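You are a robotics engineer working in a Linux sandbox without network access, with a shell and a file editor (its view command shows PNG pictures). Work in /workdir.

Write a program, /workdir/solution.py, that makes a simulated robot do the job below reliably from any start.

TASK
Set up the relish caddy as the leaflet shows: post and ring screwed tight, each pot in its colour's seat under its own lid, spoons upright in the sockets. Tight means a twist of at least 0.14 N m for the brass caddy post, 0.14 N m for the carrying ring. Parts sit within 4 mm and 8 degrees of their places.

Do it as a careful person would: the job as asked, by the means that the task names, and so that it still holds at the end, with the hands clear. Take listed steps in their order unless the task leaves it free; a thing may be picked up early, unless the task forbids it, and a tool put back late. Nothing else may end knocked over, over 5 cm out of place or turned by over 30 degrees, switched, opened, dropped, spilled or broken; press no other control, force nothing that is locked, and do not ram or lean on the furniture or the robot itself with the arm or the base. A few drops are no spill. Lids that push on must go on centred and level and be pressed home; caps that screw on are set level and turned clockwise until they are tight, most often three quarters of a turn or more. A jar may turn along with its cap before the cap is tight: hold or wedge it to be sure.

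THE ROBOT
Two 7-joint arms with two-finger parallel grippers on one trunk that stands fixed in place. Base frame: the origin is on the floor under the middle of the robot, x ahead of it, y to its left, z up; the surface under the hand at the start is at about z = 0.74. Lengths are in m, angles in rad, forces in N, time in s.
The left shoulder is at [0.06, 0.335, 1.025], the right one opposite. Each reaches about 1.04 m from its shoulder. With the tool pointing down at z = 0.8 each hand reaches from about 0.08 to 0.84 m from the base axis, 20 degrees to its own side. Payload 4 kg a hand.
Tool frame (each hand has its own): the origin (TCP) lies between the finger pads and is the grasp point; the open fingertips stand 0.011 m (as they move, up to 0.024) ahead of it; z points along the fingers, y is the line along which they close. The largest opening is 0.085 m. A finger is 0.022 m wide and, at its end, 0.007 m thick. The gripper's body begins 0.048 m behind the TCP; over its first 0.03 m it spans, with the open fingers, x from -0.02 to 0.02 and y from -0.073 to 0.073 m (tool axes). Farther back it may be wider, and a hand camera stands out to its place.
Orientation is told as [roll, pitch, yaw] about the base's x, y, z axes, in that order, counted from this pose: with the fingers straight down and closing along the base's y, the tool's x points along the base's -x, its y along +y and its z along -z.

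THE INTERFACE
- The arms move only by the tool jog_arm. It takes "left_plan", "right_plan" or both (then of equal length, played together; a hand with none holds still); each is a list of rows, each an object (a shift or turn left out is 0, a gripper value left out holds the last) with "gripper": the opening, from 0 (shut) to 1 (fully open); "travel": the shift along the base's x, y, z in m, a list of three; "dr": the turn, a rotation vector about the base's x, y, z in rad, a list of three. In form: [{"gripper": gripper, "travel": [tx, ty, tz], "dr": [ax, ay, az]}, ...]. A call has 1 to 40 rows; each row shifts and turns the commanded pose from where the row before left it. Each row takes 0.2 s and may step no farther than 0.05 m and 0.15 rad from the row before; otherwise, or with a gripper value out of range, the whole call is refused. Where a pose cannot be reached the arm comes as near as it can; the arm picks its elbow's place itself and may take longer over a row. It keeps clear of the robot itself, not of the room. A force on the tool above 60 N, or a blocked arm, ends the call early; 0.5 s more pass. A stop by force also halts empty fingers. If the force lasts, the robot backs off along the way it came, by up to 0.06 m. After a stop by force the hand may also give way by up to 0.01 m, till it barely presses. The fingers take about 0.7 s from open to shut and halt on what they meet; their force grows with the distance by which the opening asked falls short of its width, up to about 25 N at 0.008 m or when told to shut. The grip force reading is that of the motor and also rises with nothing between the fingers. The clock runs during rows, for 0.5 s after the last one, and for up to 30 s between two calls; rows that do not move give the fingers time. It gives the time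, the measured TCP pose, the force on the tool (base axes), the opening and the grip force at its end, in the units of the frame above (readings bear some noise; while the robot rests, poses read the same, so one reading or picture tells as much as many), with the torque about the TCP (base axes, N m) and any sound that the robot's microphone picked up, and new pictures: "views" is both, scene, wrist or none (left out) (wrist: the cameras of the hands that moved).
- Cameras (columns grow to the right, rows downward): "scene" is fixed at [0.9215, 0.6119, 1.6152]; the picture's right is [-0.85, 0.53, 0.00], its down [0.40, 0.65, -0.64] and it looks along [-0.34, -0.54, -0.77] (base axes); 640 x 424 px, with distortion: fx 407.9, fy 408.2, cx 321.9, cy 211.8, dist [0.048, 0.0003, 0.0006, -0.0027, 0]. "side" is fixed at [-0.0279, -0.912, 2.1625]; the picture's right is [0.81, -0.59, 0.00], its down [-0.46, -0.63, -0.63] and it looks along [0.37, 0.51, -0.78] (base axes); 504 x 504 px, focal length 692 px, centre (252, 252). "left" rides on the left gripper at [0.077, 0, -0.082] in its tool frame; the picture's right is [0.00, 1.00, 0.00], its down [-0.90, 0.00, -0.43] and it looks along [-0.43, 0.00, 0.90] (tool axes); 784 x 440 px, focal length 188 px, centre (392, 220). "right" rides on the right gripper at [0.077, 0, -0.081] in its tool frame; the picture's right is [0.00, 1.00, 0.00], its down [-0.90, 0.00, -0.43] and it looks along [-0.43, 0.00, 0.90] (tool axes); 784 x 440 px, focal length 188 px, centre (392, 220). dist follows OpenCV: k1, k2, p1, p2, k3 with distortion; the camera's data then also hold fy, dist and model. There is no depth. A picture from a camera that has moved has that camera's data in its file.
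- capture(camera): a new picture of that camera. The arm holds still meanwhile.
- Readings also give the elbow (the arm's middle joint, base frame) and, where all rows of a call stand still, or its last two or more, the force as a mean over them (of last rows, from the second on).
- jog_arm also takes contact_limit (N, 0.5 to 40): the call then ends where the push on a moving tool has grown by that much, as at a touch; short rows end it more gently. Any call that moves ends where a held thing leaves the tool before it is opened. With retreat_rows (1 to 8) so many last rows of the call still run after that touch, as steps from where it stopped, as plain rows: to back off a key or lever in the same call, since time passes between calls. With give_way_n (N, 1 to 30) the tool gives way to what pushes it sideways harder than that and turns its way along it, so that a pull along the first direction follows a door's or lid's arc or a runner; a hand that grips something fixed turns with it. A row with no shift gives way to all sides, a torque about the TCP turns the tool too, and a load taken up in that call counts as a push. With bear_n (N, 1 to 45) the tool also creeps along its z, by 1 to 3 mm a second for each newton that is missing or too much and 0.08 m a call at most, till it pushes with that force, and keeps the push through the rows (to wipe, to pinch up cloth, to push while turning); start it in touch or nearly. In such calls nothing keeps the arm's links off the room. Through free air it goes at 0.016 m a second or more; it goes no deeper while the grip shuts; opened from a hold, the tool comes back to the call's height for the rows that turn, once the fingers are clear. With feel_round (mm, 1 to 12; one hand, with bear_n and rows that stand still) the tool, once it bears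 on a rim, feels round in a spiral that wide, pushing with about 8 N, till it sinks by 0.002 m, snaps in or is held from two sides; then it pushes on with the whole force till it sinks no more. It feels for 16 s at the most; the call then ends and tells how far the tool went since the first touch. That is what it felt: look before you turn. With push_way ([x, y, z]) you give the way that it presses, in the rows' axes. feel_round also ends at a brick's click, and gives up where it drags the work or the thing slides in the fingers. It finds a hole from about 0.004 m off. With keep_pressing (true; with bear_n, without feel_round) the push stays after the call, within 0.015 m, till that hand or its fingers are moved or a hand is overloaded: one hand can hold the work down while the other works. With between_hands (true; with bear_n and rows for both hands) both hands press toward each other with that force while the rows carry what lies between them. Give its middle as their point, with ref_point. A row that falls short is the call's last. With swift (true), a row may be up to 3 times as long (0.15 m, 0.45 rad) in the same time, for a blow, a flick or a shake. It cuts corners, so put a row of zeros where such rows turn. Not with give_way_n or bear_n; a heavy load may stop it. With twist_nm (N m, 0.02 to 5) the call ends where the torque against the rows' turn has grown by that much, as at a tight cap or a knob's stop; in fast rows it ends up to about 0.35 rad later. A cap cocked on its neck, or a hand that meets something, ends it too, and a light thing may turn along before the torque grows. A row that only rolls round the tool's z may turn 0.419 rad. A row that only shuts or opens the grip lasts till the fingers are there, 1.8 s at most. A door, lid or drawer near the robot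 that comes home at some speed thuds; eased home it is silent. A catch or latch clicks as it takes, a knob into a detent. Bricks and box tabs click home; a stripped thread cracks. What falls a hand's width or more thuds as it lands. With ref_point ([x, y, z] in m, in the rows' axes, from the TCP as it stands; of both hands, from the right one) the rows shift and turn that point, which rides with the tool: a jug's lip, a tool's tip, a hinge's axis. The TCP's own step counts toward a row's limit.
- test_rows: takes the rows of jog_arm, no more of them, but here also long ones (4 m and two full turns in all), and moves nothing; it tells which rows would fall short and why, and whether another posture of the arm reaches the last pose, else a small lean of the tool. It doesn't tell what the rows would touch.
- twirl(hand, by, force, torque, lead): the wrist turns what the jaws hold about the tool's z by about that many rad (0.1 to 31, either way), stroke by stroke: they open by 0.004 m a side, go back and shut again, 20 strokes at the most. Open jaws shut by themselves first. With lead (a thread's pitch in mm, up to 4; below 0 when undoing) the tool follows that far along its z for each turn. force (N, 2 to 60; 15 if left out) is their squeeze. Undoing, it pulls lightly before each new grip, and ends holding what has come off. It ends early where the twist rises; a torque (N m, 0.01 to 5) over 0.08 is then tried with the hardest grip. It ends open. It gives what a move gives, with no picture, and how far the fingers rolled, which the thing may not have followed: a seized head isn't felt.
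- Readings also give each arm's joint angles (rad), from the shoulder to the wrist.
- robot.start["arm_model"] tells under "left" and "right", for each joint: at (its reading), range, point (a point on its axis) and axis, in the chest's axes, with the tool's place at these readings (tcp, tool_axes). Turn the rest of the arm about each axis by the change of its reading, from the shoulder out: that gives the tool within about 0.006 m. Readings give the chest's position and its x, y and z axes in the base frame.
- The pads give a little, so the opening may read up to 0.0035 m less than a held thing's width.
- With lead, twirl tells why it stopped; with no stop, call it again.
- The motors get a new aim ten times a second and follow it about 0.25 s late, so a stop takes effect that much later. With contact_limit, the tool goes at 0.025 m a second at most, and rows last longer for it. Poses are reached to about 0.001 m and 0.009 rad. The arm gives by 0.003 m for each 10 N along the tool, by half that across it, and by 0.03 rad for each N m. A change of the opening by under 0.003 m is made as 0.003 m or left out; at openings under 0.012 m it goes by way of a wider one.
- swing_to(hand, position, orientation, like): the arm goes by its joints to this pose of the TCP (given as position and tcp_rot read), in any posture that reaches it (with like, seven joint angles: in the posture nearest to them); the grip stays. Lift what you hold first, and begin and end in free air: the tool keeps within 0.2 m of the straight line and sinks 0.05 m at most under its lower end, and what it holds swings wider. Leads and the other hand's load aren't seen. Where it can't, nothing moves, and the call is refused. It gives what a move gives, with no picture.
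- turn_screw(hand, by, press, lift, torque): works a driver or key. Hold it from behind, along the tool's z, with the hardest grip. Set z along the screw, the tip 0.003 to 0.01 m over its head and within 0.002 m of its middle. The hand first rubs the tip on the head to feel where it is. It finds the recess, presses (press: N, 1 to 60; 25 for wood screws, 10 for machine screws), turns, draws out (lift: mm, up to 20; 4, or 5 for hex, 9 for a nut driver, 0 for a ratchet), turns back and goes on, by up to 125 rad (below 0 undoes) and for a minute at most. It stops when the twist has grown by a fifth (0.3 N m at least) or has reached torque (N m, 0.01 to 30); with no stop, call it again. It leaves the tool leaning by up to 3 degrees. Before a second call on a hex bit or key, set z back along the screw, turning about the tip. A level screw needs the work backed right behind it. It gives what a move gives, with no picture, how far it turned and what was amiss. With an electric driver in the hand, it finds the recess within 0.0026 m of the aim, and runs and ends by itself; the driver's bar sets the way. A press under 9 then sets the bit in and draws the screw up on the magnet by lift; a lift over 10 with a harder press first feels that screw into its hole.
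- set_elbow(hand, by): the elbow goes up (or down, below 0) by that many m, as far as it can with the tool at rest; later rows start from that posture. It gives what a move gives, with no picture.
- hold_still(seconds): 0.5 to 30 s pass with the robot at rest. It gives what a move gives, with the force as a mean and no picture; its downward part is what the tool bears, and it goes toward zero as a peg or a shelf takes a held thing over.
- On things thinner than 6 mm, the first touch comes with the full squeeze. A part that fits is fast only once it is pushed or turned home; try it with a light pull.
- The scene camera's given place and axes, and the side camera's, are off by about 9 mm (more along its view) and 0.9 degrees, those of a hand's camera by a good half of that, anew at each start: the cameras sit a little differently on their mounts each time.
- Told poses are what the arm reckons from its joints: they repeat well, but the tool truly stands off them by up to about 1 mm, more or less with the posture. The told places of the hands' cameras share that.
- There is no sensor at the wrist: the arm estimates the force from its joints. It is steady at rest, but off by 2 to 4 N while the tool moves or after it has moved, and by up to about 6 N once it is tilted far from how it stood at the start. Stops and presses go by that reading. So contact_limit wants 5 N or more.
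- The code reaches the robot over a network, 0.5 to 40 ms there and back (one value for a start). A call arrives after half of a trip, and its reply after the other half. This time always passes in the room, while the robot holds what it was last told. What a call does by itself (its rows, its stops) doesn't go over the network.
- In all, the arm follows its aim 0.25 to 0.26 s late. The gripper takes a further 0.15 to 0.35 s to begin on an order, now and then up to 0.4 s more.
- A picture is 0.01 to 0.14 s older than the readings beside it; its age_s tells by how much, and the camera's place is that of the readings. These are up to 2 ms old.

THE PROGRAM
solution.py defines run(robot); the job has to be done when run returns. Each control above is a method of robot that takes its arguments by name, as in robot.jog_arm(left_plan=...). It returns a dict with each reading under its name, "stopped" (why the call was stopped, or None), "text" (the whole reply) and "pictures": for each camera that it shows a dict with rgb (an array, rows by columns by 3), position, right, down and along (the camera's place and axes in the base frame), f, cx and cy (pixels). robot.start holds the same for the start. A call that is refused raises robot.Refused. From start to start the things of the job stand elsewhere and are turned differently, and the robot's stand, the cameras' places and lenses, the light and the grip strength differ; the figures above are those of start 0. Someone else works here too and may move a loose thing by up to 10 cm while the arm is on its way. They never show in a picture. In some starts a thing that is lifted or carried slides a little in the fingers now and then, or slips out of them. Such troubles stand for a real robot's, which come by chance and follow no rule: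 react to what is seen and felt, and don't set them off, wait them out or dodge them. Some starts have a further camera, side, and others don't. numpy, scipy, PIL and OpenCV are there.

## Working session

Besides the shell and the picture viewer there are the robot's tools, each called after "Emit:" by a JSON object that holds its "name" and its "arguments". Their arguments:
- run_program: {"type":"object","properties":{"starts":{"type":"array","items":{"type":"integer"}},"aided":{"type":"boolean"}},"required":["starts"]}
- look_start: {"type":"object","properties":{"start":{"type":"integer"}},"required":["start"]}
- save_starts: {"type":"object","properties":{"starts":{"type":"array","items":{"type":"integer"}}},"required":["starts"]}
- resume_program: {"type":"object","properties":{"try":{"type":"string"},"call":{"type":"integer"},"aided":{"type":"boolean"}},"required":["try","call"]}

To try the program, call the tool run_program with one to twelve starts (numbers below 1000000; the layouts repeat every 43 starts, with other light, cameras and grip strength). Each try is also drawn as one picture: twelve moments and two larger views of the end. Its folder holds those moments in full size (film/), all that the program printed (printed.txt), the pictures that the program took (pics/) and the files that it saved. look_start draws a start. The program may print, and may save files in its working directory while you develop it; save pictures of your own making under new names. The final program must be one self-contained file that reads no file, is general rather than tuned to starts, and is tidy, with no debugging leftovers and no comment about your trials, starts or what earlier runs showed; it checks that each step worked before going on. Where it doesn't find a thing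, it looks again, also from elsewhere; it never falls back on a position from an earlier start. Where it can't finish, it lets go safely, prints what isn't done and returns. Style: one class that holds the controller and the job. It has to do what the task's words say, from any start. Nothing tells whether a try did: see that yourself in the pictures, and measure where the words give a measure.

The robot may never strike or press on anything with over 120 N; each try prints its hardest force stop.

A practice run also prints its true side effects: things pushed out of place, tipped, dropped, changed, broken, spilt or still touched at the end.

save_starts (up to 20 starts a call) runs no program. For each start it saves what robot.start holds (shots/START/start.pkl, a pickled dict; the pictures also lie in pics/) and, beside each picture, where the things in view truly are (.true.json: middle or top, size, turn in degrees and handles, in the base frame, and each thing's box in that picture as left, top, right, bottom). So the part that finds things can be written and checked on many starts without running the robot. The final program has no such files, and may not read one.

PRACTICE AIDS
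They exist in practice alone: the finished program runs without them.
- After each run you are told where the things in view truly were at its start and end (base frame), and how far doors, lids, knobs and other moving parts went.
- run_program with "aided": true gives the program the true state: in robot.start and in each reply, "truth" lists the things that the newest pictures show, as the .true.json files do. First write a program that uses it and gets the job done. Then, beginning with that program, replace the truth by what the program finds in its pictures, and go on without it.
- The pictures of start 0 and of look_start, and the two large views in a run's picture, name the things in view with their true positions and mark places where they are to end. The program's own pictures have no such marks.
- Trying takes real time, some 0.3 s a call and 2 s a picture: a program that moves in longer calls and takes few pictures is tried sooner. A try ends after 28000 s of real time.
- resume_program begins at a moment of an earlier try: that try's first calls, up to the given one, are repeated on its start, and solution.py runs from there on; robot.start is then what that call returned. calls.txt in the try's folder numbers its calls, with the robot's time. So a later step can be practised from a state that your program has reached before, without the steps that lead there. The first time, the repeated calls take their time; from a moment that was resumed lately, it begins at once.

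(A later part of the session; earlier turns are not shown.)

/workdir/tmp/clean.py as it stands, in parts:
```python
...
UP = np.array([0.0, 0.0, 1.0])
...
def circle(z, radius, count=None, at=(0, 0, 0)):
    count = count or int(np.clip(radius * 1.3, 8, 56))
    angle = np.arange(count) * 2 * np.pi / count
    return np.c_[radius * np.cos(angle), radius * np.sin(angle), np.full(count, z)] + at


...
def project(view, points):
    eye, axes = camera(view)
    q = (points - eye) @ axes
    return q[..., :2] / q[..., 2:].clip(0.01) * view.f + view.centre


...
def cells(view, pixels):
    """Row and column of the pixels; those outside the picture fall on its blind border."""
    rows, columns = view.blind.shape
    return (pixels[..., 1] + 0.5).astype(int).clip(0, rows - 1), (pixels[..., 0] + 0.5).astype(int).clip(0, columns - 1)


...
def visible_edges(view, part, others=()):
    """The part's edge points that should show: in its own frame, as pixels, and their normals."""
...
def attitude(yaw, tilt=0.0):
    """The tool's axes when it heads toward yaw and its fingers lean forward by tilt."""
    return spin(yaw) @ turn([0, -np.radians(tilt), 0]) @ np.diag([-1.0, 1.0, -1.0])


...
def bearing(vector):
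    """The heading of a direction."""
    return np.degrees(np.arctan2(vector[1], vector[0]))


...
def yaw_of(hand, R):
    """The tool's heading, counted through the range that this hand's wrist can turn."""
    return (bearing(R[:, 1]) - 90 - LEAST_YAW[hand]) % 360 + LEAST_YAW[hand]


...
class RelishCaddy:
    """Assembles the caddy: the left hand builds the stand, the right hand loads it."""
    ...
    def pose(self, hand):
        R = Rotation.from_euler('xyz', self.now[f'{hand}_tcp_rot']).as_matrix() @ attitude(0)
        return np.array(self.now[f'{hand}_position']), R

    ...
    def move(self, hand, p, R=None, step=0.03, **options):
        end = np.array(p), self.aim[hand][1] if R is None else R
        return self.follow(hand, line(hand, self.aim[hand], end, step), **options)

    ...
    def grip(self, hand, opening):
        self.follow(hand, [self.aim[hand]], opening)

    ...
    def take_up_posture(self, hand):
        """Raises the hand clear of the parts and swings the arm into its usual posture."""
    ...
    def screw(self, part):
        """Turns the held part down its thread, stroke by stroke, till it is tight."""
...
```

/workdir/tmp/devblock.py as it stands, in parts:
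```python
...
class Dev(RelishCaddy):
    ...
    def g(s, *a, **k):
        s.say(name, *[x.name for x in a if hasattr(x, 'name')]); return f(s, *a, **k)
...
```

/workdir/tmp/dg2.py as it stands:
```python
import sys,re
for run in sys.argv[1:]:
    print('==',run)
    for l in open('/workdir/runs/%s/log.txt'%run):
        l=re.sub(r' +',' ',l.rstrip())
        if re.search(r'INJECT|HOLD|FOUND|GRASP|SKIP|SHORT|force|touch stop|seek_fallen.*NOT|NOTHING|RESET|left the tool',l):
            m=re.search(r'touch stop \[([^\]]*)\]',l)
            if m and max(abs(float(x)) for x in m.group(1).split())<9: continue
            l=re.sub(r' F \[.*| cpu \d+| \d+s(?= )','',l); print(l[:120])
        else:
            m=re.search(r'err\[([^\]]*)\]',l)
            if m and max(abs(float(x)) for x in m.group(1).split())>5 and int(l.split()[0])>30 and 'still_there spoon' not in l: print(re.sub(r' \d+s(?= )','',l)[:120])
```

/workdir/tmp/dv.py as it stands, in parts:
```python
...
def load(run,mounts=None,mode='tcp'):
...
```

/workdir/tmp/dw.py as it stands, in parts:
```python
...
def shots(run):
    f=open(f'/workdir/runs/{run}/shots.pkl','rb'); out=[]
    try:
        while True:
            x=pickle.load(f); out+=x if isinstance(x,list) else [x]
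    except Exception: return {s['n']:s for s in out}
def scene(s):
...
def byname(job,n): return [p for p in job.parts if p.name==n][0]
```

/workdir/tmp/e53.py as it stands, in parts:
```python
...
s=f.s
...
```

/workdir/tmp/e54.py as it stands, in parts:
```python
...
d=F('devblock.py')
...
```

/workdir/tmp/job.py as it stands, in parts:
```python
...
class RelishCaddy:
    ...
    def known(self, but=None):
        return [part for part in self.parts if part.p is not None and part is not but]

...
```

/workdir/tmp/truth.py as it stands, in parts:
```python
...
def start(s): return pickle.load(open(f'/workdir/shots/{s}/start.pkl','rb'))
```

```bash
cd /workdir && python3 tmp/dg2.py 032_start100 032_start95 032_start114 032_start89 032_start110 | head -80
```

```text
== 032_start100
45 INJECT foot [470.7 295.0 740.0]
60 FOUND foot settled [472.9 266.8 740.0]
 | 202 jog_arm stopped in row 8 (right hand): the held thing left the tool; the commanded pose is now the measured one
203 SHORT right [-129.7 110.2 -32.1] [1.031, 0.745, 0.288, 1.491, 0.199, 0.494, 2.391] o 0.0
203 RESET right [1.031, 0.745, 0.288, 1.491, 0.199, 0.494, 2.391] set_in
205 RESET done True [-1.004, 0.555, -1.553, 1.672, 0.555, 1.477, 2.536]
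214 FOUND green pot [592.5 74.0 777.1] fallen
222 FOUND green pot [592.7 74.1 776.7] fallen
226 HOLD cost 3 skew 0 stands True grounded False spot 38
226 GRASP green pot right True 0.0499 yaw -270 tilt -0 z 0.7947
239 FOUND green pot [585.7 -59.5 771.5] standing
265 FOUND blue pot [630.4 -21.4 771.5] standing
279 FOUND blue pot [630.4 -21.5 771.5] standing
281 seek blue pot NOT 0.43/0.78/0.80 d11.0 err[7.0 8.3 -3.5]
289 FOUND blue pot [630.4 -21.2 771.5] standing
299 FOUND blue pot [630.4 -21.3 771.5] standing
309 FOUND blue pot [630.4 -21.3 771.5] standing
319 FOUND blue pot [630.5 -21.4 771.5] standing
329 FOUND blue pot [630.5 -21.3 771.5] standing
== 032_start95
45 INJECT foot [442.3 140.4 740.0]
47 FOUND foot settled [442.5 140.2 740.0]
278 RESET right [1.508, 0.602, 0.77, 1.834, 2.545, -0.569, 0.185] look_from
280 RESET done True [-1.007, 0.552, -1.555, 1.676, 0.555, 1.471, 2.539]
== 032_start114
0 RESET right [0.52, 0.428, 0.946, 1.478, -0.347, 1.412, -2.702] run
2 RESET done True [-1.011, 0.56, -1.567, 1.676, 0.562, 1.477, 2.529]
47 INJECT foot [533.0 -21.4 740.0]
62 FOUND foot settled [533.4 13.6 740.0]
288 RESET right [1.391, 0.628, 0.969, 1.913, 2.351, -0.611, 0.368] look_from
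290 RESET done True [-1.011, 0.55, -1.555, 1.676, 0.552, 1.466, 2.543]
299 RESET right [1.342, 0.588, 0.88, 1.92, 2.443, -0.56, 0.293] look_from
301 RESET done True [-1.002, 0.553, -1.553, 1.674, 0.559, 1.473, 2.532]
== 032_start89
45 INJECT foot [707.7 130.1 740.0]
60 FOUND foot settled [588.5 130.9 740.0]
88 measure_load post ok 0.57/0.99/0.79 d21.3 err[3.2 1.5 -6.0] tilt 1.5/true 0
99 FOUND post [689.6 291.9 791.0] standing
== 032_start110
45 INJECT foot [563.5 289.7 740.0]
60 FOUND foot settled [564.7 245.8 740.0]
202 FOUND green pot [629.8 55.7 771.5] standing
366 track red lid NOT 0.06/0.10/1.00 d7.9 err[-51.0 12.5 0.0]
366 seek red lid ok 0.75/0.99/0.75 d66.2 err[6.2 0.3 -4.0]
368 track red lid NOT 0.43/0.79/1.00 d8.1 err[-7.5 0.3 -4.0]
```

```bash
cd /workdir && awk '$1>=239 && $1<=345 || $1=="|"' runs/032_start100/log.txt | cut -c1-170 | sed -n 1,75p; sed -n 160,177p runs/032_start81/calls.txt | tr '\n' ';'
```

```text
   | 120 twirl fingers rolled: 0.035 | strokes: 2 | stopped: the twist at the wrist rose to the torque asked for
   | 178 twirl fingers rolled: 0.017 | strokes: 2 | stopped: the twist at the wrist rose to the torque asked for
   | 202 jog_arm stopped in row 8 (right hand): the held thing left the tool; the commanded pose is now the measured one
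239 588s      seek_fallen green pot ok 0.71/0.80/1.00 err[0.7 0.5 0.3]
239 588s   FOUND green pot [585.7 -59.5 771.5] standing cpu 54
239 588s present
247 604s      track turntable ok 0.64/0.99/0.87 d1.3 err[-0.0 0.5 0.5] dyaw -0.1
255 618s      track turntable ok 0.64/0.99/0.85 d0.3 err[0.2 0.5 0.5] dyaw 0.1
255 618s pick blue pot
257 622s      track blue pot NOT 0.45/0.67/0.80 d5.2 err[4.2 4.5 0.5]
257 622s      seek blue pot NOT 0.46/0.66/0.80 d5.2 err[4.1 4.4 0.5]
257 622s find_again blue pot
265 639s      seek_fallen blue pot ok 0.77/0.63/1.00 err[0.4 0.6 0.4]
265 639s   FOUND blue pot [630.4 -21.4 771.5] standing cpu 57
265 639s present
265 639s pick blue pot
267 643s      track blue pot NOT 0.43/0.65/0.82 d5.0 err[3.9 4.1 0.5]
267 643s      seek blue pot ok 0.68/0.60/0.78 d0.3 err[0.7 0.5 0.5]
269 644s      track blue pot NOT 0.46/0.69/0.82 d4.7 err[3.7 4.1 0.5]
269 644s      seek blue pot ok 0.67/0.59/0.78 d0.0 err[0.6 0.5 0.5]
271 646s      track blue pot NOT 0.47/0.71/0.80 d4.9 err[3.6 4.4 0.5]
271 646s      seek blue pot NOT 0.48/0.71/0.80 d4.9 err[3.6 4.4 0.5]
271 646s find_again blue pot
279 663s      seek_fallen blue pot ok 0.75/0.64/1.00 err[0.4 0.5 0.5]
279 663s   FOUND blue pot [630.4 -21.5 771.5] standing cpu 59
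279 663s present
279 663s pick blue pot
281 667s      track blue pot NOT 0.46/0.62/0.80 d4.8 err[3.9 3.8 0.5]
281 667s      seek blue pot NOT 0.43/0.78/0.80 d11.0 err[7.0 8.3 -3.5]
281 667s find_again blue pot
289 684s      seek_fallen blue pot ok 0.75/0.64/1.00 err[0.4 0.8 0.5]
289 684s   FOUND blue pot [630.4 -21.2 771.5] standing cpu 61
289 684s present
289 684s pick blue pot
291 688s      track blue pot NOT 0.46/0.68/0.82 d4.9 err[4.0 4.1 0.5]
291 688s      seek blue pot NOT 0.45/0.68/0.82 d4.8 err[4.0 4.1 0.5]
291 688s find_again blue pot
299 706s      seek_fallen blue pot ok 0.76/0.62/1.00 err[0.4 0.7 0.7]
299 706s   FOUND blue pot [630.4 -21.3 771.5] standing cpu 118
299 706s present
299 706s pick blue pot
301 739s      track blue pot NOT 0.47/0.69/0.80 d4.9 err[3.8 4.3 0.5]
301 739s      seek blue pot NOT 0.46/0.69/0.80 d4.9 err[3.7 4.3 0.5]
301 739s find_again blue pot
309 758s      seek_fallen blue pot ok 0.76/0.62/1.00 err[0.4 0.7 0.5]
309 758s   FOUND blue pot [630.4 -21.3 771.5] standing cpu 120
309 758s present
309 758s pick blue pot
311 762s      track blue pot NOT 0.43/0.62/0.79 d5.1 err[3.8 4.4 0.5]
311 762s      seek blue pot NOT 0.62/0.60/0.78 d0.2 err[0.5 0.8 0.5]
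311 762s find_again blue pot
319 780s      seek_fallen blue pot ok 0.77/0.64/1.00 err[0.5 0.6 0.3]
319 780s   FOUND blue pot [630.5 -21.4 771.5] standing cpu 121
319 780s present
319 780s pick blue pot
321 785s      track blue pot NOT 0.43/0.64/0.82 d5.3 err[4.1 4.5 0.5]
321 785s      seek blue pot NOT 0.43/0.64/0.80 d5.2 err[4.1 4.4 0.5]
321 785s find_again blue pot
329 803s      seek_fallen blue pot ok 0.76/0.65/1.00 err[0.5 0.7 0.6]
329 803s   FOUND blue pot [630.5 -21.3 771.5] standing cpu 123
329 803s present
329 803s pick blue pot
331 807s      track blue pot ok 0.63/0.60/0.78 d0.9 err[1.4 0.8 0.5]
334 810s      still_there blue pot 0.72/0.60/0.63 d[0.6 1.8 0.0]  err[2.0 2.6 0.5]
337 814s      measure_load blue pot ok 0.74/0.53/0.68 d1.7 err[1.8 2.2 0.1]
337 814s set_in blue pot
341 822s      track turntable ok 0.62/0.99/0.52 d0.4 err[-0.1 0.7 0.5] dyaw 0.1
341 822s      measure_load blue pot ok 0.66/0.85/0.77 d2.8 err[-0.0 0.9 0.6] tilt 0.9/true 0
343 827s   lower free [0.8 0.3 0.2] F [0.4, -1.5, 3.2] o 0.0492
345 830s confirm blue pot
160 387.7 s jog_arm;161 393.1 s jog_arm;162 395.2 s jog_arm;163 400.4 s jog_arm;164 401.7 s jog_arm;165 406.6 s jog_arm;166 409.3 s jog_arm;167 414.6 s jog_arm;168 416.1 s jog_arm;169 420.5 s jog_arm;170 426.2 s twirl;171 427.6 s jog_arm;172 432.7 s jog_arm;173 434.0 s jog_arm;174 435.8 s jog_arm;175 437.1 s jog_arm;176 443.0 s jog_arm;
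```

```bash
cd /workdir/tmp && cat > t45.py <<'EOF'
from dw import *
S=shots('032_start100'); ims=[]
for k in (257,331):
    job,v=scene(S[k]); part=byname(job,'blue pot'); part.p=np.array([.630,-.022,.744])
    x,y=np.int32(project(v,part.p+.03*UP)); sl=np.s_[max(y-70,0):max(y-70,0)+140,x-90:x+90]
    a=cv2.resize(v.rgb[sl],None,fx=4,fy=4,interpolation=cv2.INTER_CUBIC); b=cv2.resize(np.dstack([v.tints['blue']]*3)[sl],None,fx=4,fy=4,interpolation=cv2.INTER_NEAREST)
    o=np.array([sl[1].start,sl[0].start])
    for q in project(v,part.p+part.shape.tints[0][1]): cv2.circle(b,tuple(np.int32((q-o+.5)*4)),3,(255,0,0),-1)
    for q in visible_edges(v,part,job.known())[1]: cv2.circle(a,tuple(np.int32((q-o+.5)*4)),1,(255,255,0),-1)
    ims.append(np.hstack([a,b]))
    log=np.log(cv2.GaussianBlur(v.image,(0,0),.9)+3); ch=log[...,[0,2]]-log[...,1:2]; up=ch[:240:3,::3].reshape(-1,2); up=up[up[:,0]<-.05]; c=np.array([-.2,-.17])
    for r in (.25,.12,.06,.06):
        n=up[np.linalg.norm(up-c,axis=1)<r]; c=np.median(n,0) if len(n)>500 else c
    w=cells(v,project(v,part.p+part.shape.tints[0][1])); d=ch[w]-c-[.22,.08]
    print(c,'\n',np.c_[np.round(np.degrees(np.arctan2(d[:,1],d[:,0]))),np.round(np.hypot(*d.T),2),v.tints['blue'][w],v.image[w].round()])
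cv2.imwrite('a.png',ims[0][...,::-1])
EOF
python3 t45.py | head -17
```

```text
[-0.17424083 -0.18512297] 
 [[ 1.09e+02  3.40e-01  2.55e+02  3.00e+01  3.30e+01  4.20e+01]
 [ 1.09e+02  4.20e-01  2.55e+02  2.40e+01  2.60e+01  3.70e+01]
 [ 1.07e+02  1.50e-01  5.00e+00  2.60e+01  2.70e+01  2.90e+01]
 [ 8.60e+01  1.40e-01  0.00e+00  4.90e+01  4.40e+01  4.50e+01]
 [ 1.13e+02  2.90e-01  2.41e+02  7.80e+01  8.40e+01  9.90e+01]
 [ 1.08e+02  4.40e-01  2.55e+02  5.70e+01  6.10e+01  8.50e+01]
 [ 1.46e+02  1.05e+00  2.55e+02  6.00e+00  1.90e+01  3.40e+01]
 [ 5.80e+01  7.10e-01  0.00e+00  2.40e+01  1.50e+01  2.70e+01]
 [ 6.40e+01  8.00e-02  0.00e+00  6.90e+01  6.30e+01  6.00e+01]
 [ 1.18e+02  2.70e-01  2.09e+02  5.50e+01  6.20e+01  7.10e+01]
 [ 7.20e+01  3.90e-01  0.00e+00  2.80e+01  2.30e+01  3.10e+01]
 [ 1.17e+02  6.30e-01  2.55e+02  2.50e+01  3.30e+01  5.40e+01]
 [-1.27e+02  1.26e+00  0.00e+00  1.30e+01  3.00e+01  8.00e+00]
 [-1.27e+02  1.05e+00  0.00e+00  2.10e+01  4.10e+01  1.40e+01]]
[-0.17660761 -0.18444395] 
 [[ 1.00e+02  3.20e-01  2.55e+02  3.00e+01  3.00e+01  3.80e+01]
```

View /workdir/tmp/a.png

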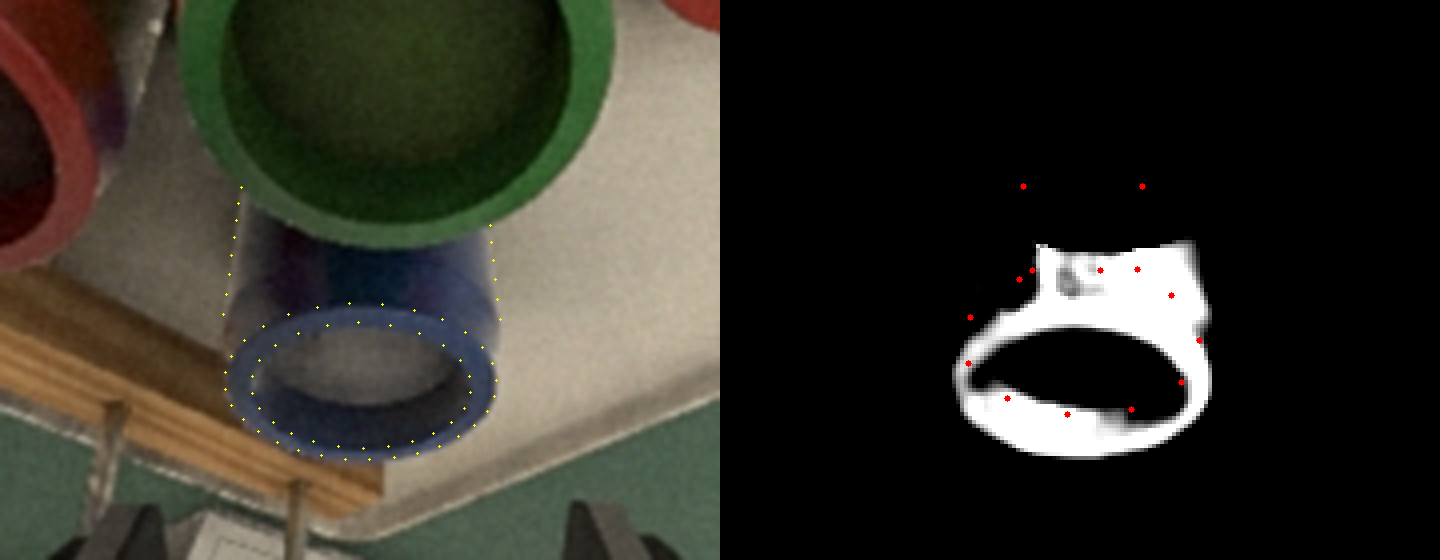

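```bash
cd /workdir && cat > solution.py <<'EOF'
import numpy as np
def run(robot):
    def show(tag, r):
        T = {t['name']: t for t in r.get('truth') or []}
        f = T.get('caddy foot'); g = T.get('carrying ring')
        print(tag, r['left_position'], round(np.degrees(r['left_tcp_rot'][2])), 'F', r['left_wrist_force'], 'T', r['left_torque'], r['left_opening'], f and (f['centre'], f['yaw'], f['tilt']), g and (g['centre'], g['yaw']), r['stopped'])
    show('start', robot.start); print(robot.start['left_joint angles'])
    show('look', robot.capture(camera='left'))
    for k in range(8):
        show(k, robot.jog_arm(left_plan=[{'dr': [0, 0, -0.03]}, {}, {}, {}]))
EOF
```

```text
(no output)
```

Emit:
{"name": "resume_program", "arguments": {"try": "032_start81", "call": 169, "aided": true}}

```text
start 81: the program crashed; ended at 420 s after 1 calls; force stops 0; side effects: cd handle is still touched; picture: runs/033_start81/film.png
truly, at the start (base frame, m): caddy foot middle [0.578, 0.073, 0.773], turned -125.0 degrees; caddy turntable middle [0.615, 0.44, 0.761], turned -54.0 degrees; red relish pot middle [0.629, -0.252, 0.771], turned -89.0 degrees; red pot lid middle [0.538, -0.177, 0.759], turned -89.0 degrees; green relish pot middle [0.627, -0.1, 0.771], turned -89.0 degrees; green pot lid middle [0.54, -0.329, 0.759], turned -89.0 degrees; yellow relish pot middle [0.63, -0.328, 0.771], turned -89.0 degrees; yellow pot lid middle [0.537, -0.101, 0.759], turned -89.0 degrees; blue relish pot middle [0.628, -0.176, 0.771], turned -89.0 degrees; blue pot lid middle [0.539, -0.253, 0.759], turned -89.0 degrees; relish spoon middle [0.71, -0.122, 0.793], turned -89.0 degrees; relish spoon middle [0.711, -0.182, 0.793], turned -89.0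 degrees; relish spoon middle [0.711, -0.242, 0.793], turned -89.0 degrees; relish spoon middle [0.712, -0.302, 0.793], turned -89.0 degrees; brass caddy post middle [0.692, 0.291, 0.791], turned -89.0 degrees; carrying ring middle [0.542, 0.289, 0.771], turned -89.0 degrees
truly, at the end (base frame, m): caddy foot middle [0.482, 0.069, 0.776], turned -160.0 degrees; caddy turntable middle [0.482, 0.069, 0.78], turned -85.0 degrees; red relish pot middle [0.629, -0.252, 0.771], turned -89.0 degrees; red pot lid middle [0.538, -0.177, 0.759], turned -89.0 degrees; green relish pot middle [0.627, -0.1, 0.771], turned -89.0 degrees; green pot lid middle [0.54, -0.329, 0.759], turned -89.0 degrees; yellow relish pot middle [0.63, -0.328, 0.771], turned -89.0 degrees; yellow pot lid middle [0.537, -0.101, 0.759], turned -89.0 degrees; blue relish pot middle [0.628, -0.176, 0.771], turned -89.0 degrees; blue pot lid middle [0.539, -0.253, 0.759], turned -89.0 degrees; relish spoon middle [0.71, -0.122, 0.793], turned -89.0 degrees; relish spoon middle [0.711, -0.182, 0.793], turned -89.0 degrees; relish spoon middle [0.711, -0.242, 0.793], turned -89.0 degrees; relish spoon middle [0.712, -0.302, 0.793], turned -89.0 degrees; brass caddy post middle [0.484, 0.069, 0.845], turned 140.0 degrees; carrying ring middle [0.486, 0.068, 0.911], turned 112.0 degrees
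start [0.4917, 0.0555, 0.9299] 110 F [-8.9, 1.4, 3.6] T [0.08, 0.45, 0.01] 0.0065 ([0.482, 0.069, 0.776], -160.0, 2) ([0.486, 0.068, 0.911], 112.0) None
[0.37, 0.618, -0.33, 1.417, 0.204, 1.161, 0.499]
Traceback (most recent call last):
  File "solution.py", line 8, in run
    show('look', robot.capture(camera='left'))
    ~~~~^^^^^^^^^^^^^^^^^^^^^^^^^^^^^^^^^^^^^^
  File "solution.py", line 6, in show
    print(tag, r['left_position'], round(np.degrees(r['left_tcp_rot'][2])), 'F', r['left_wrist_force'], 'T', r['left_torque'], r['left_opening'], f and (f['centre'], f['yaw'], f['tilt']), g and (g['centre'], g['yaw']), r['stopped'])
               ~^^^^^^^^^^^^^^^^^
KeyError: 'left_position'
```

```bash
cd /workdir/tmp && python3 - <<'EOF'
from dw import *
S=shots('032_start81'); s=S[137]; print(s['hand'], s['loads'], s['poses']['left'][0]); 
for n,p,R,m in s['parts'][:4]: print(n,np.round(p,4),round(bearing(R[:,0])))
print([(t['name'],t['centre'],t['yaw']) for t in s['truth'] if 'caddy' in t['name'] or 'ring' in t['name']])
EOF
cd .. && sed -n 138,160p runs/032_start81/calls.txt | tr '\n' ';'; cp tmp/clean.py solution.py && cat >> solution.py <<'EOF'


class Probe(RelishCaddy):
    n = 139
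    def note(s, hand, r, f):
        super().note(hand, r, f); s.n += 1
        T = {t['name']: t for t in r.get('truth') or []}; f = T.get('caddy foot'); g = T.get('carrying ring')
        print(s.n, r['left_position'], round(yaw_of('left', s.pose('left')[1])), 'F', r['left_wrist_force'], r['left_torque'][2], r['left_opening'], f and (*f['centre'], f['yaw'], f['tilt']), g and g['yaw'], (r['stopped'] or '')[:40])


def run(robot):
    job = Probe(robot); p, R = job.pose('left')
    job.load['left'] = Record(part=job.ring, p=(np.array([0.4921, 0.0593, 0.886]) - p) @ R, R=np.eye(3))
    job.screw(job.ring)
EOF
```

```text
left {'left': ('ring', array([2.00318148e-04, 6.79991047e-05, 4.95032933e-02]), array([[-0.99998697,  0.00103204,  0.00499998],
       [ 0.00102205,  0.99999748, -0.00199997],
       [-0.00500203, -0.00199484, -0.9999855 ]])), 'right': None} [0.4919 0.0584 0.9632]
foot [0.4916 0.0601 0.74  ] 0
turntable [0.4916 0.0601 0.76  ] -50
post [0.4917 0.059  0.796 ] 49
ring [0.4915 0.0586 0.9134] -70
[('caddy foot', [0.492, 0.06, 0.773], -125.0), ('caddy turntable', [0.491, 0.06, 0.777], -50.0), ('brass caddy post', [0.492, 0.06, 0.843], 173.0), ('carrying ring', [0.492, 0.059, 0.936], 110.0)]
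138 314.2 s jog_arm;139 316.0 s jog_arm;140 318.6 s jog_arm;141 325.0 s jog_arm;142 326.9 s jog_arm;143 332.1 s jog_arm;144 333.6 s jog_arm;145 338.5 s jog_arm;146 340.3 s jog_arm;147 345.4 s jog_arm;148 346.9 s jog_arm;149 351.9 s jog_arm;150 353.6 s jog_arm;151 358.9 s jog_arm;152 360.6 s jog_arm;153 366.0 s jog_arm;154 367.7 s jog_arm;155 372.9 s jog_arm;156 374.4 s jog_arm;157 379.3 s jog_arm;158 381.1 s jog_arm;159 386.2 s jog_arm;160 387.7 s jog_arm;
```

Emit:
{"name": "resume_program", "arguments": {"try": "032_start81", "call": 139, "aided": true}}

```text
start 81: the program ran to its end; ended at 430 s after 31 calls; force stops 0; side effects: none; picture: runs/034_start81/film.png
truly, at the start (base frame, m): caddy foot middle [0.578, 0.073, 0.773], turned -125.0 degrees; caddy turntable middle [0.615, 0.44, 0.761], turned -54.0 degrees; red relish pot middle [0.629, -0.252, 0.771], turned -89.0 degrees; red pot lid middle [0.538, -0.177, 0.759], turned -89.0 degrees; green relish pot middle [0.627, -0.1, 0.771], turned -89.0 degrees; green pot lid middle [0.54, -0.329, 0.759], turned -89.0 degrees; yellow relish pot middle [0.63, -0.328, 0.771], turned -89.0 degrees; yellow pot lid middle [0.537, -0.101, 0.759], turned -89.0 degrees; blue relish pot middle [0.628, -0.176, 0.771], turned -89.0 degrees; blue pot lid middle [0.539, -0.253, 0.759], turned -89.0 degrees; relish spoon middle [0.71, -0.122, 0.793], turned -89.0 degrees; relish spoon middle [0.711, -0.182, 0.793], turned -89.0 degrees; relish spoon middle [0.711, -0.242, 0.793], turned -89.0 degrees; relish spoon middle [0.712, -0.302, 0.793], turned -89.0 degrees; brass caddy post middle [0.692, 0.291, 0.791], turned -89.0 degrees; carrying ring middle [0.542, 0.289, 0.771], turned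 -89.0 degrees
truly, at the end (base frame, m): caddy foot middle [0.496, 0.057, 0.773], turned -135.0 degrees; caddy turntable middle [0.496, 0.057, 0.777], turned -60.0 degrees; red relish pot middle [0.629, -0.252, 0.771], turned -89.0 degrees; red pot lid middle [0.538, -0.177, 0.759], turned -89.0 degrees; green relish pot middle [0.627, -0.1, 0.771], turned -89.0 degrees; green pot lid middle [0.54, -0.329, 0.759], turned -89.0 degrees; yellow relish pot middle [0.63, -0.328, 0.771], turned -89.0 degrees; yellow pot lid middle [0.537, -0.101, 0.759], turned -89.0 degrees; blue relish pot middle [0.628, -0.176, 0.771], turned -89.0 degrees; blue pot lid middle [0.539, -0.253, 0.759], turned -89.0 degrees; relish spoon middle [0.71, -0.122, 0.793], turned -89.0 degrees; relish spoon middle [0.711, -0.182, 0.793], turned -89.0 degrees; relish spoon middle [0.711, -0.242, 0.793], turned -89.0 degrees; relish spoon middle [0.712, -0.302, 0.793], turned -89.0 degrees; brass caddy post middle [0.496, 0.057, 0.843], turned 162.0 degrees; carrying ring middle [0.496, 0.057, 0.909], turned 99.0 degrees
30 F [0.9, -0.1, -0.1] -0.01 0.056 (0.492, 0.061, 0.773, -125.0, 0) 50.0 
148 [0.4912, 0.0592, 0.9324] 230 F [-1.6, 0.1, 0.4] -0.01 0.0055 (0.492, 0.061, 0.773, -125.0, 0) 50.0 
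149 [0.4929, 0.0612, 0.9322] 50 F [-1.6, 2.0, 0.9] 0.1 0.0055 (0.492, 0.061, 0.773, -126.0, 0) -130.0 
150 [0.4937, 0.059, 0.9325] 50 F [1.4, -1.2, 0.0] 0.04 0.0565 (0.492, 0.061, 0.773, -126.0, 0) -130.0 
151 [0.4917, 0.059, 0.9322] 230 F [0.0, -1.2, -1.0] -0.1 0.0565 (0.492, 0.061, 0.773, -126.0, 0) -130.0 
152 [0.4918, 0.0597, 0.9325] 230 F [0.0, 1.6, 0.7] -0.01 0.0055 (0.492, 0.061, 0.773, -126.0, 0) -130.0 
153 [0.4924, 0.0607, 0.9321] 50 F [0.0, 2.7, 2.3] -0.04 0.0055 (0.492, 0.061, 0.774, -126.0, 0) 50.0 
154 [0.4922, 0.0606, 0.9321] 50 F [1.1, -1.5, 1.7] -0.05 0.0565 (0.492, 0.061, 0.773, -126.0, 0) 50.0 
155 [0.4926, 0.0571, 0.9316] 230 F [0.8, 0.7, -0.9] -0.01 0.0565 (0.492, 0.061, 0.773, -126.0, 0) 50.0 
156 [0.4907, 0.0584, 0.9316] 230 F [-3.2, 1.2, 1.3] 0.0 0.0055 (0.492, 0.061, 0.773, -126.0, 0) 50.0 
157 [0.4937, 0.0617, 0.9311] 50 F [0.5, 3.3, 1.5] -0.04 0.0055 (0.492, 0.061, 0.774, -126.0, 0) -130.0 
158 [0.4936, 0.0619, 0.9311] 50 F [1.7, -0.4, 0.8] -0.04 0.056 (0.492, 0.061, 0.773, -126.0, 0) -130.0 
159 [0.4923, 0.0576, 0.9305] 230 F [2.3, -1.7, 0.2] -0.15 0.056 (0.492, 0.061, 0.773, -126.0, 0) -130.0 
160 [0.4909, 0.0586, 0.9311] 230 F [-1.4, 2.6, 1.7] -0.01 0.0055 (0.492, 0.061, 0.774, -126.0, 0) -130.0 
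161 [0.4939, 0.0619, 0.9306] 50 F [-1.5, 4.6, 2.1] 0.02 0.0055 (0.492, 0.061, 0.774, -126.0, 0) 50.0 
162 [0.4937, 0.0621, 0.9306] 50 F [-1.2, -1.2, 1.4] -0.01 0.0555 (0.492, 0.061, 0.773, -126.0, 0) 50.0 
163 [0.4916, 0.0563, 0.9305] 230 F [2.0, -1.4, 0.4] -0.01 0.0555 (0.492, 0.061, 0.773, -126.0, 0) 50.0 
164 [0.4904, 0.058, 0.9306] 230 F [-2.2, 1.3, 1.7] 0.0 0.0055 (0.492, 0.061, 0.773, -126.0, 0) 50.0 
165 [0.4943, 0.0625, 0.9302] 50 F [1.4, 4.4, 1.0] -0.02 0.0055 (0.493, 0.061, 0.774, -126.0, 0) -130.0 
166 [0.4942, 0.0626, 0.9302] 50 F [1.9, -0.7, 0.6] -0.06 0.056 (0.493, 0.061, 0.773, -126.0, 0) -130.0 
167 [0.4927, 0.0572, 0.9308] 230 F [1.3, 0.5, 1.3] -0.07 0.056 (0.493, 0.061, 0.773, -126.0, 0) -130.0 
168 [0.4909, 0.0585, 0.9306] 230 F [-1.9, 1.1, 1.5] 0.01 0.0055 (0.493, 0.061, 0.773, -126.0, 0) -130.0 
169 [0.4946, 0.0591, 0.9303] 110 F [2.7, 2.9, -0.1] -0.02 0.0055 (0.496, 0.057, 0.773, -133.0, 0) 111.0 
170 [0.4954, 0.0585, 0.9302] 98 F [0.0, -1.4, 0.4] -0.04 0.0127 (0.496, 0.057, 0.773, -135.0, 0) 99.0 the twist at the wrist rose to the torqu
```

```bash
cd /workdir && cp tmp/clean.py solution.py && cat >> solution.py <<'EOF'


def run(robot):
    job = RelishCaddy(robot); job.take_up_posture('left')
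    job.move('left', [0.492, 0.06, 1.0], attitude(230)); job.move('left', [0.492, 0.06, 0.93]); job.grip('left', 0); job.grip('left', 0)
    p0 = job.pose('left')[0]; q0 = np.array(job.now['left_joint angles']); print(p0, q0)
    def go(tag, deg, per, axis=UP, dz=0):
        n = int(np.ceil(abs(np.radians(deg)) / per)); t = job.now['time_s']
        job.now = robot.jog_arm(left_plan=[{'dr': (axis * np.radians(deg) / n).tolist(), 'travel': [0, 0, dz]}] * n)
        p, R = job.pose('left')
        return '%s %d: %s dq %s %.1fs' % (tag, deg, np.round(1e3 * (p - p0), 1), np.round(np.array(job.now['left_joint angles']) - q0, 2)[:6], job.now['time_s'] - t)
    for deg in (40, 80, 120, 180):
        print(go('z', -deg, .145)); print(go('z', deg, .145))
    for deg in (120, 180):
        print(go('slow', -deg, .08)); print(go('slow', deg, .08))
    for deg in (120, 180):
        print(go('own', -deg, .145, -job.pose('left')[1][:, 2])); print(go('own', deg, .145, -job.pose('left')[1][:, 2]))
    for deg in (120, 180):
        print(go('fast', -deg, .4, -job.pose('left')[1][:, 2])); print(go('fast', deg, .4, -job.pose('left')[1][:, 2]))
EOF
```

```text
(no output)
```

Emit:
{"name": "run_program", "arguments": {"starts": [81], "aided": true}}

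```text
start 81: the program ran to its end; ended at 95 s after 26 calls; force stops 0; side effects: none; picture: runs/035_start81/film.png
truly, at the start (base frame, m): caddy foot middle [0.578, 0.073, 0.773], turned -125.0 degrees; caddy turntable middle [0.615, 0.44, 0.761], turned -54.0 degrees; red relish pot middle [0.629, -0.252, 0.771], turned -89.0 degrees; red pot lid middle [0.538, -0.177, 0.759], turned -89.0 degrees; green relish pot middle [0.627, -0.1, 0.771], turned -89.0 degrees; green pot lid middle [0.54, -0.329, 0.759], turned -89.0 degrees; yellow relish pot middle [0.63, -0.328, 0.771], turned -89.0 degrees; yellow pot lid middle [0.537, -0.101, 0.759], turned -89.0 degrees; blue relish pot middle [0.628, -0.176, 0.771], turned -89.0 degrees; blue pot lid middle [0.539, -0.253, 0.759], turned -89.0 degrees; relish spoon middle [0.71, -0.122, 0.793], turned -89.0 degrees; relish spoon middle [0.711, -0.182, 0.793], turned -89.0 degrees; relish spoon middle [0.711, -0.242, 0.793], turned -89.0 degrees; relish spoon middle [0.712, -0.302, 0.793], turned -89.0 degrees; brass caddy post middle [0.692, 0.291, 0.791], turned -89.0 degrees; carrying ring middle [0.542, 0.289, 0.771], turned -89.0 degrees
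truly, at the end (base frame, m): caddy foot middle [0.578, 0.073, 0.773], turned -125.0 degrees; caddy turntable middle [0.615, 0.44, 0.761], turned -54.0 degrees; red relish pot middle [0.629, -0.252, 0.771], turned -89.0 degrees; red pot lid middle [0.538, -0.177, 0.759], turned -89.0 degrees; green relish pot middle [0.627, -0.1, 0.771], turned -89.0 degrees; green pot lid middle [0.54, -0.329, 0.759], turned -89.0 degrees; yellow relish pot middle [0.63, -0.328, 0.771], turned -89.0 degrees; yellow pot lid middle [0.537, -0.101, 0.759], turned -89.0 degrees; blue relish pot middle [0.628, -0.176, 0.771], turned -89.0 degrees; blue pot lid middle [0.539, -0.253, 0.759], turned -89.0 degrees; relish spoon middle [0.71, -0.122, 0.793], turned -89.0 degrees; relish spoon middle [0.711, -0.182, 0.793], turned -89.0 degrees; relish spoon middle [0.711, -0.242, 0.793], turned -89.0 degrees; relish spoon middle [0.712, -0.302, 0.793], turned -89.0 degrees; brass caddy post middle [0.692, 0.291, 0.791], turned -89.0 degrees; carrying ring middle [0.542, 0.289, 0.771], turned -89.0 degrees
[0.4921 0.0598 0.93  ] [ 0.578  0.572  0.03   1.457 -0.012  1.115 -1.422]
z -40: [-0.1  0.1  0.8] dq [-0.12  0.01 -0.2  -0.    0.12  0.  ] 1.5s
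z 40: [-0.2 -0.3 -0.1] dq [-0.01  0.   -0.02 -0.    0.01  0.  ] 1.5s
z -80: [-0.5  0.2 -0.1] dq [-0.22  0.02 -0.36 -0.    0.21  0.01] 2.5s
z 80: [-0.6 -0.3 -0.1] dq [-0.01 -0.   -0.02  0.    0.01 -0.01] 2.6s
z -120: [0.4 0.2 0. ] dq [-0.32  0.06 -0.53 -0.01  0.32  0.02] 3.5s
z 120: [-0.1 -0.1 -0.2] dq [-0.01 -0.   -0.01  0.    0.   -0.01] 3.7s
z -180: [-0.3  0.1  0. ] dq [-0.46  0.13 -0.8  -0.01  0.51  0.08] 4.9s
z 180: [-0.2  0.5 -0.5] dq [-0. -0. -0.  0.  0. -0.] 5.0s
slow -120: [-0.8  0.2 -0.5] dq [-0.33  0.06 -0.55 -0.01  0.33  0.03] 5.9s
slow 120: [-0.7  0.   0.2] dq [ 0.   -0.    0.    0.01 -0.   -0.  ] 5.9s
slow -180: [-0.2  0.1  0.5] dq [-0.46  0.13 -0.81 -0.01  0.52  0.09] 8.6s
slow 180: [-0.1 -0.1 -0.1] dq [-0.01 -0.   -0.02  0.01  0.01 -0.01] 8.5s
own -120: [-0.4  0.3 -0.2] dq [-0.31  0.05 -0.53  0.    0.34  0.02] 3.5s
own 120: [-0.2 -0.4  0.4] dq [-0.01 -0.01 -0.01  0.01  0.01 -0.02] 3.5s
own -180: [-0.3 -0.1  0.3] dq [-0.46  0.12 -0.8  -0.    0.52  0.07] 5.0s
own 180: [-0.3 -0.1  0.7] dq [-0.01 -0.01 -0.02  0.02  0.01 -0.03] 4.9s
fast -120: [1.2 0.1 0.6] dq [-0.65  0.47 -1.5  -0.01  1.06  0.42] 2.0s
fast 120: [-0.3  0.3  0.4] dq [-0.02 -0.01 -0.03  0.02  0.   -0.03] 1.9s
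fast -180: [0.2 0.4 0.3] dq [-0.66  0.41 -1.42 -0.01  0.99  0.35] 3.1s
fast 180: [0.2 0.2 0.4] dq [ 0.54  0.15  0.98  0.05 -0.63  0.14] 2.8s
```

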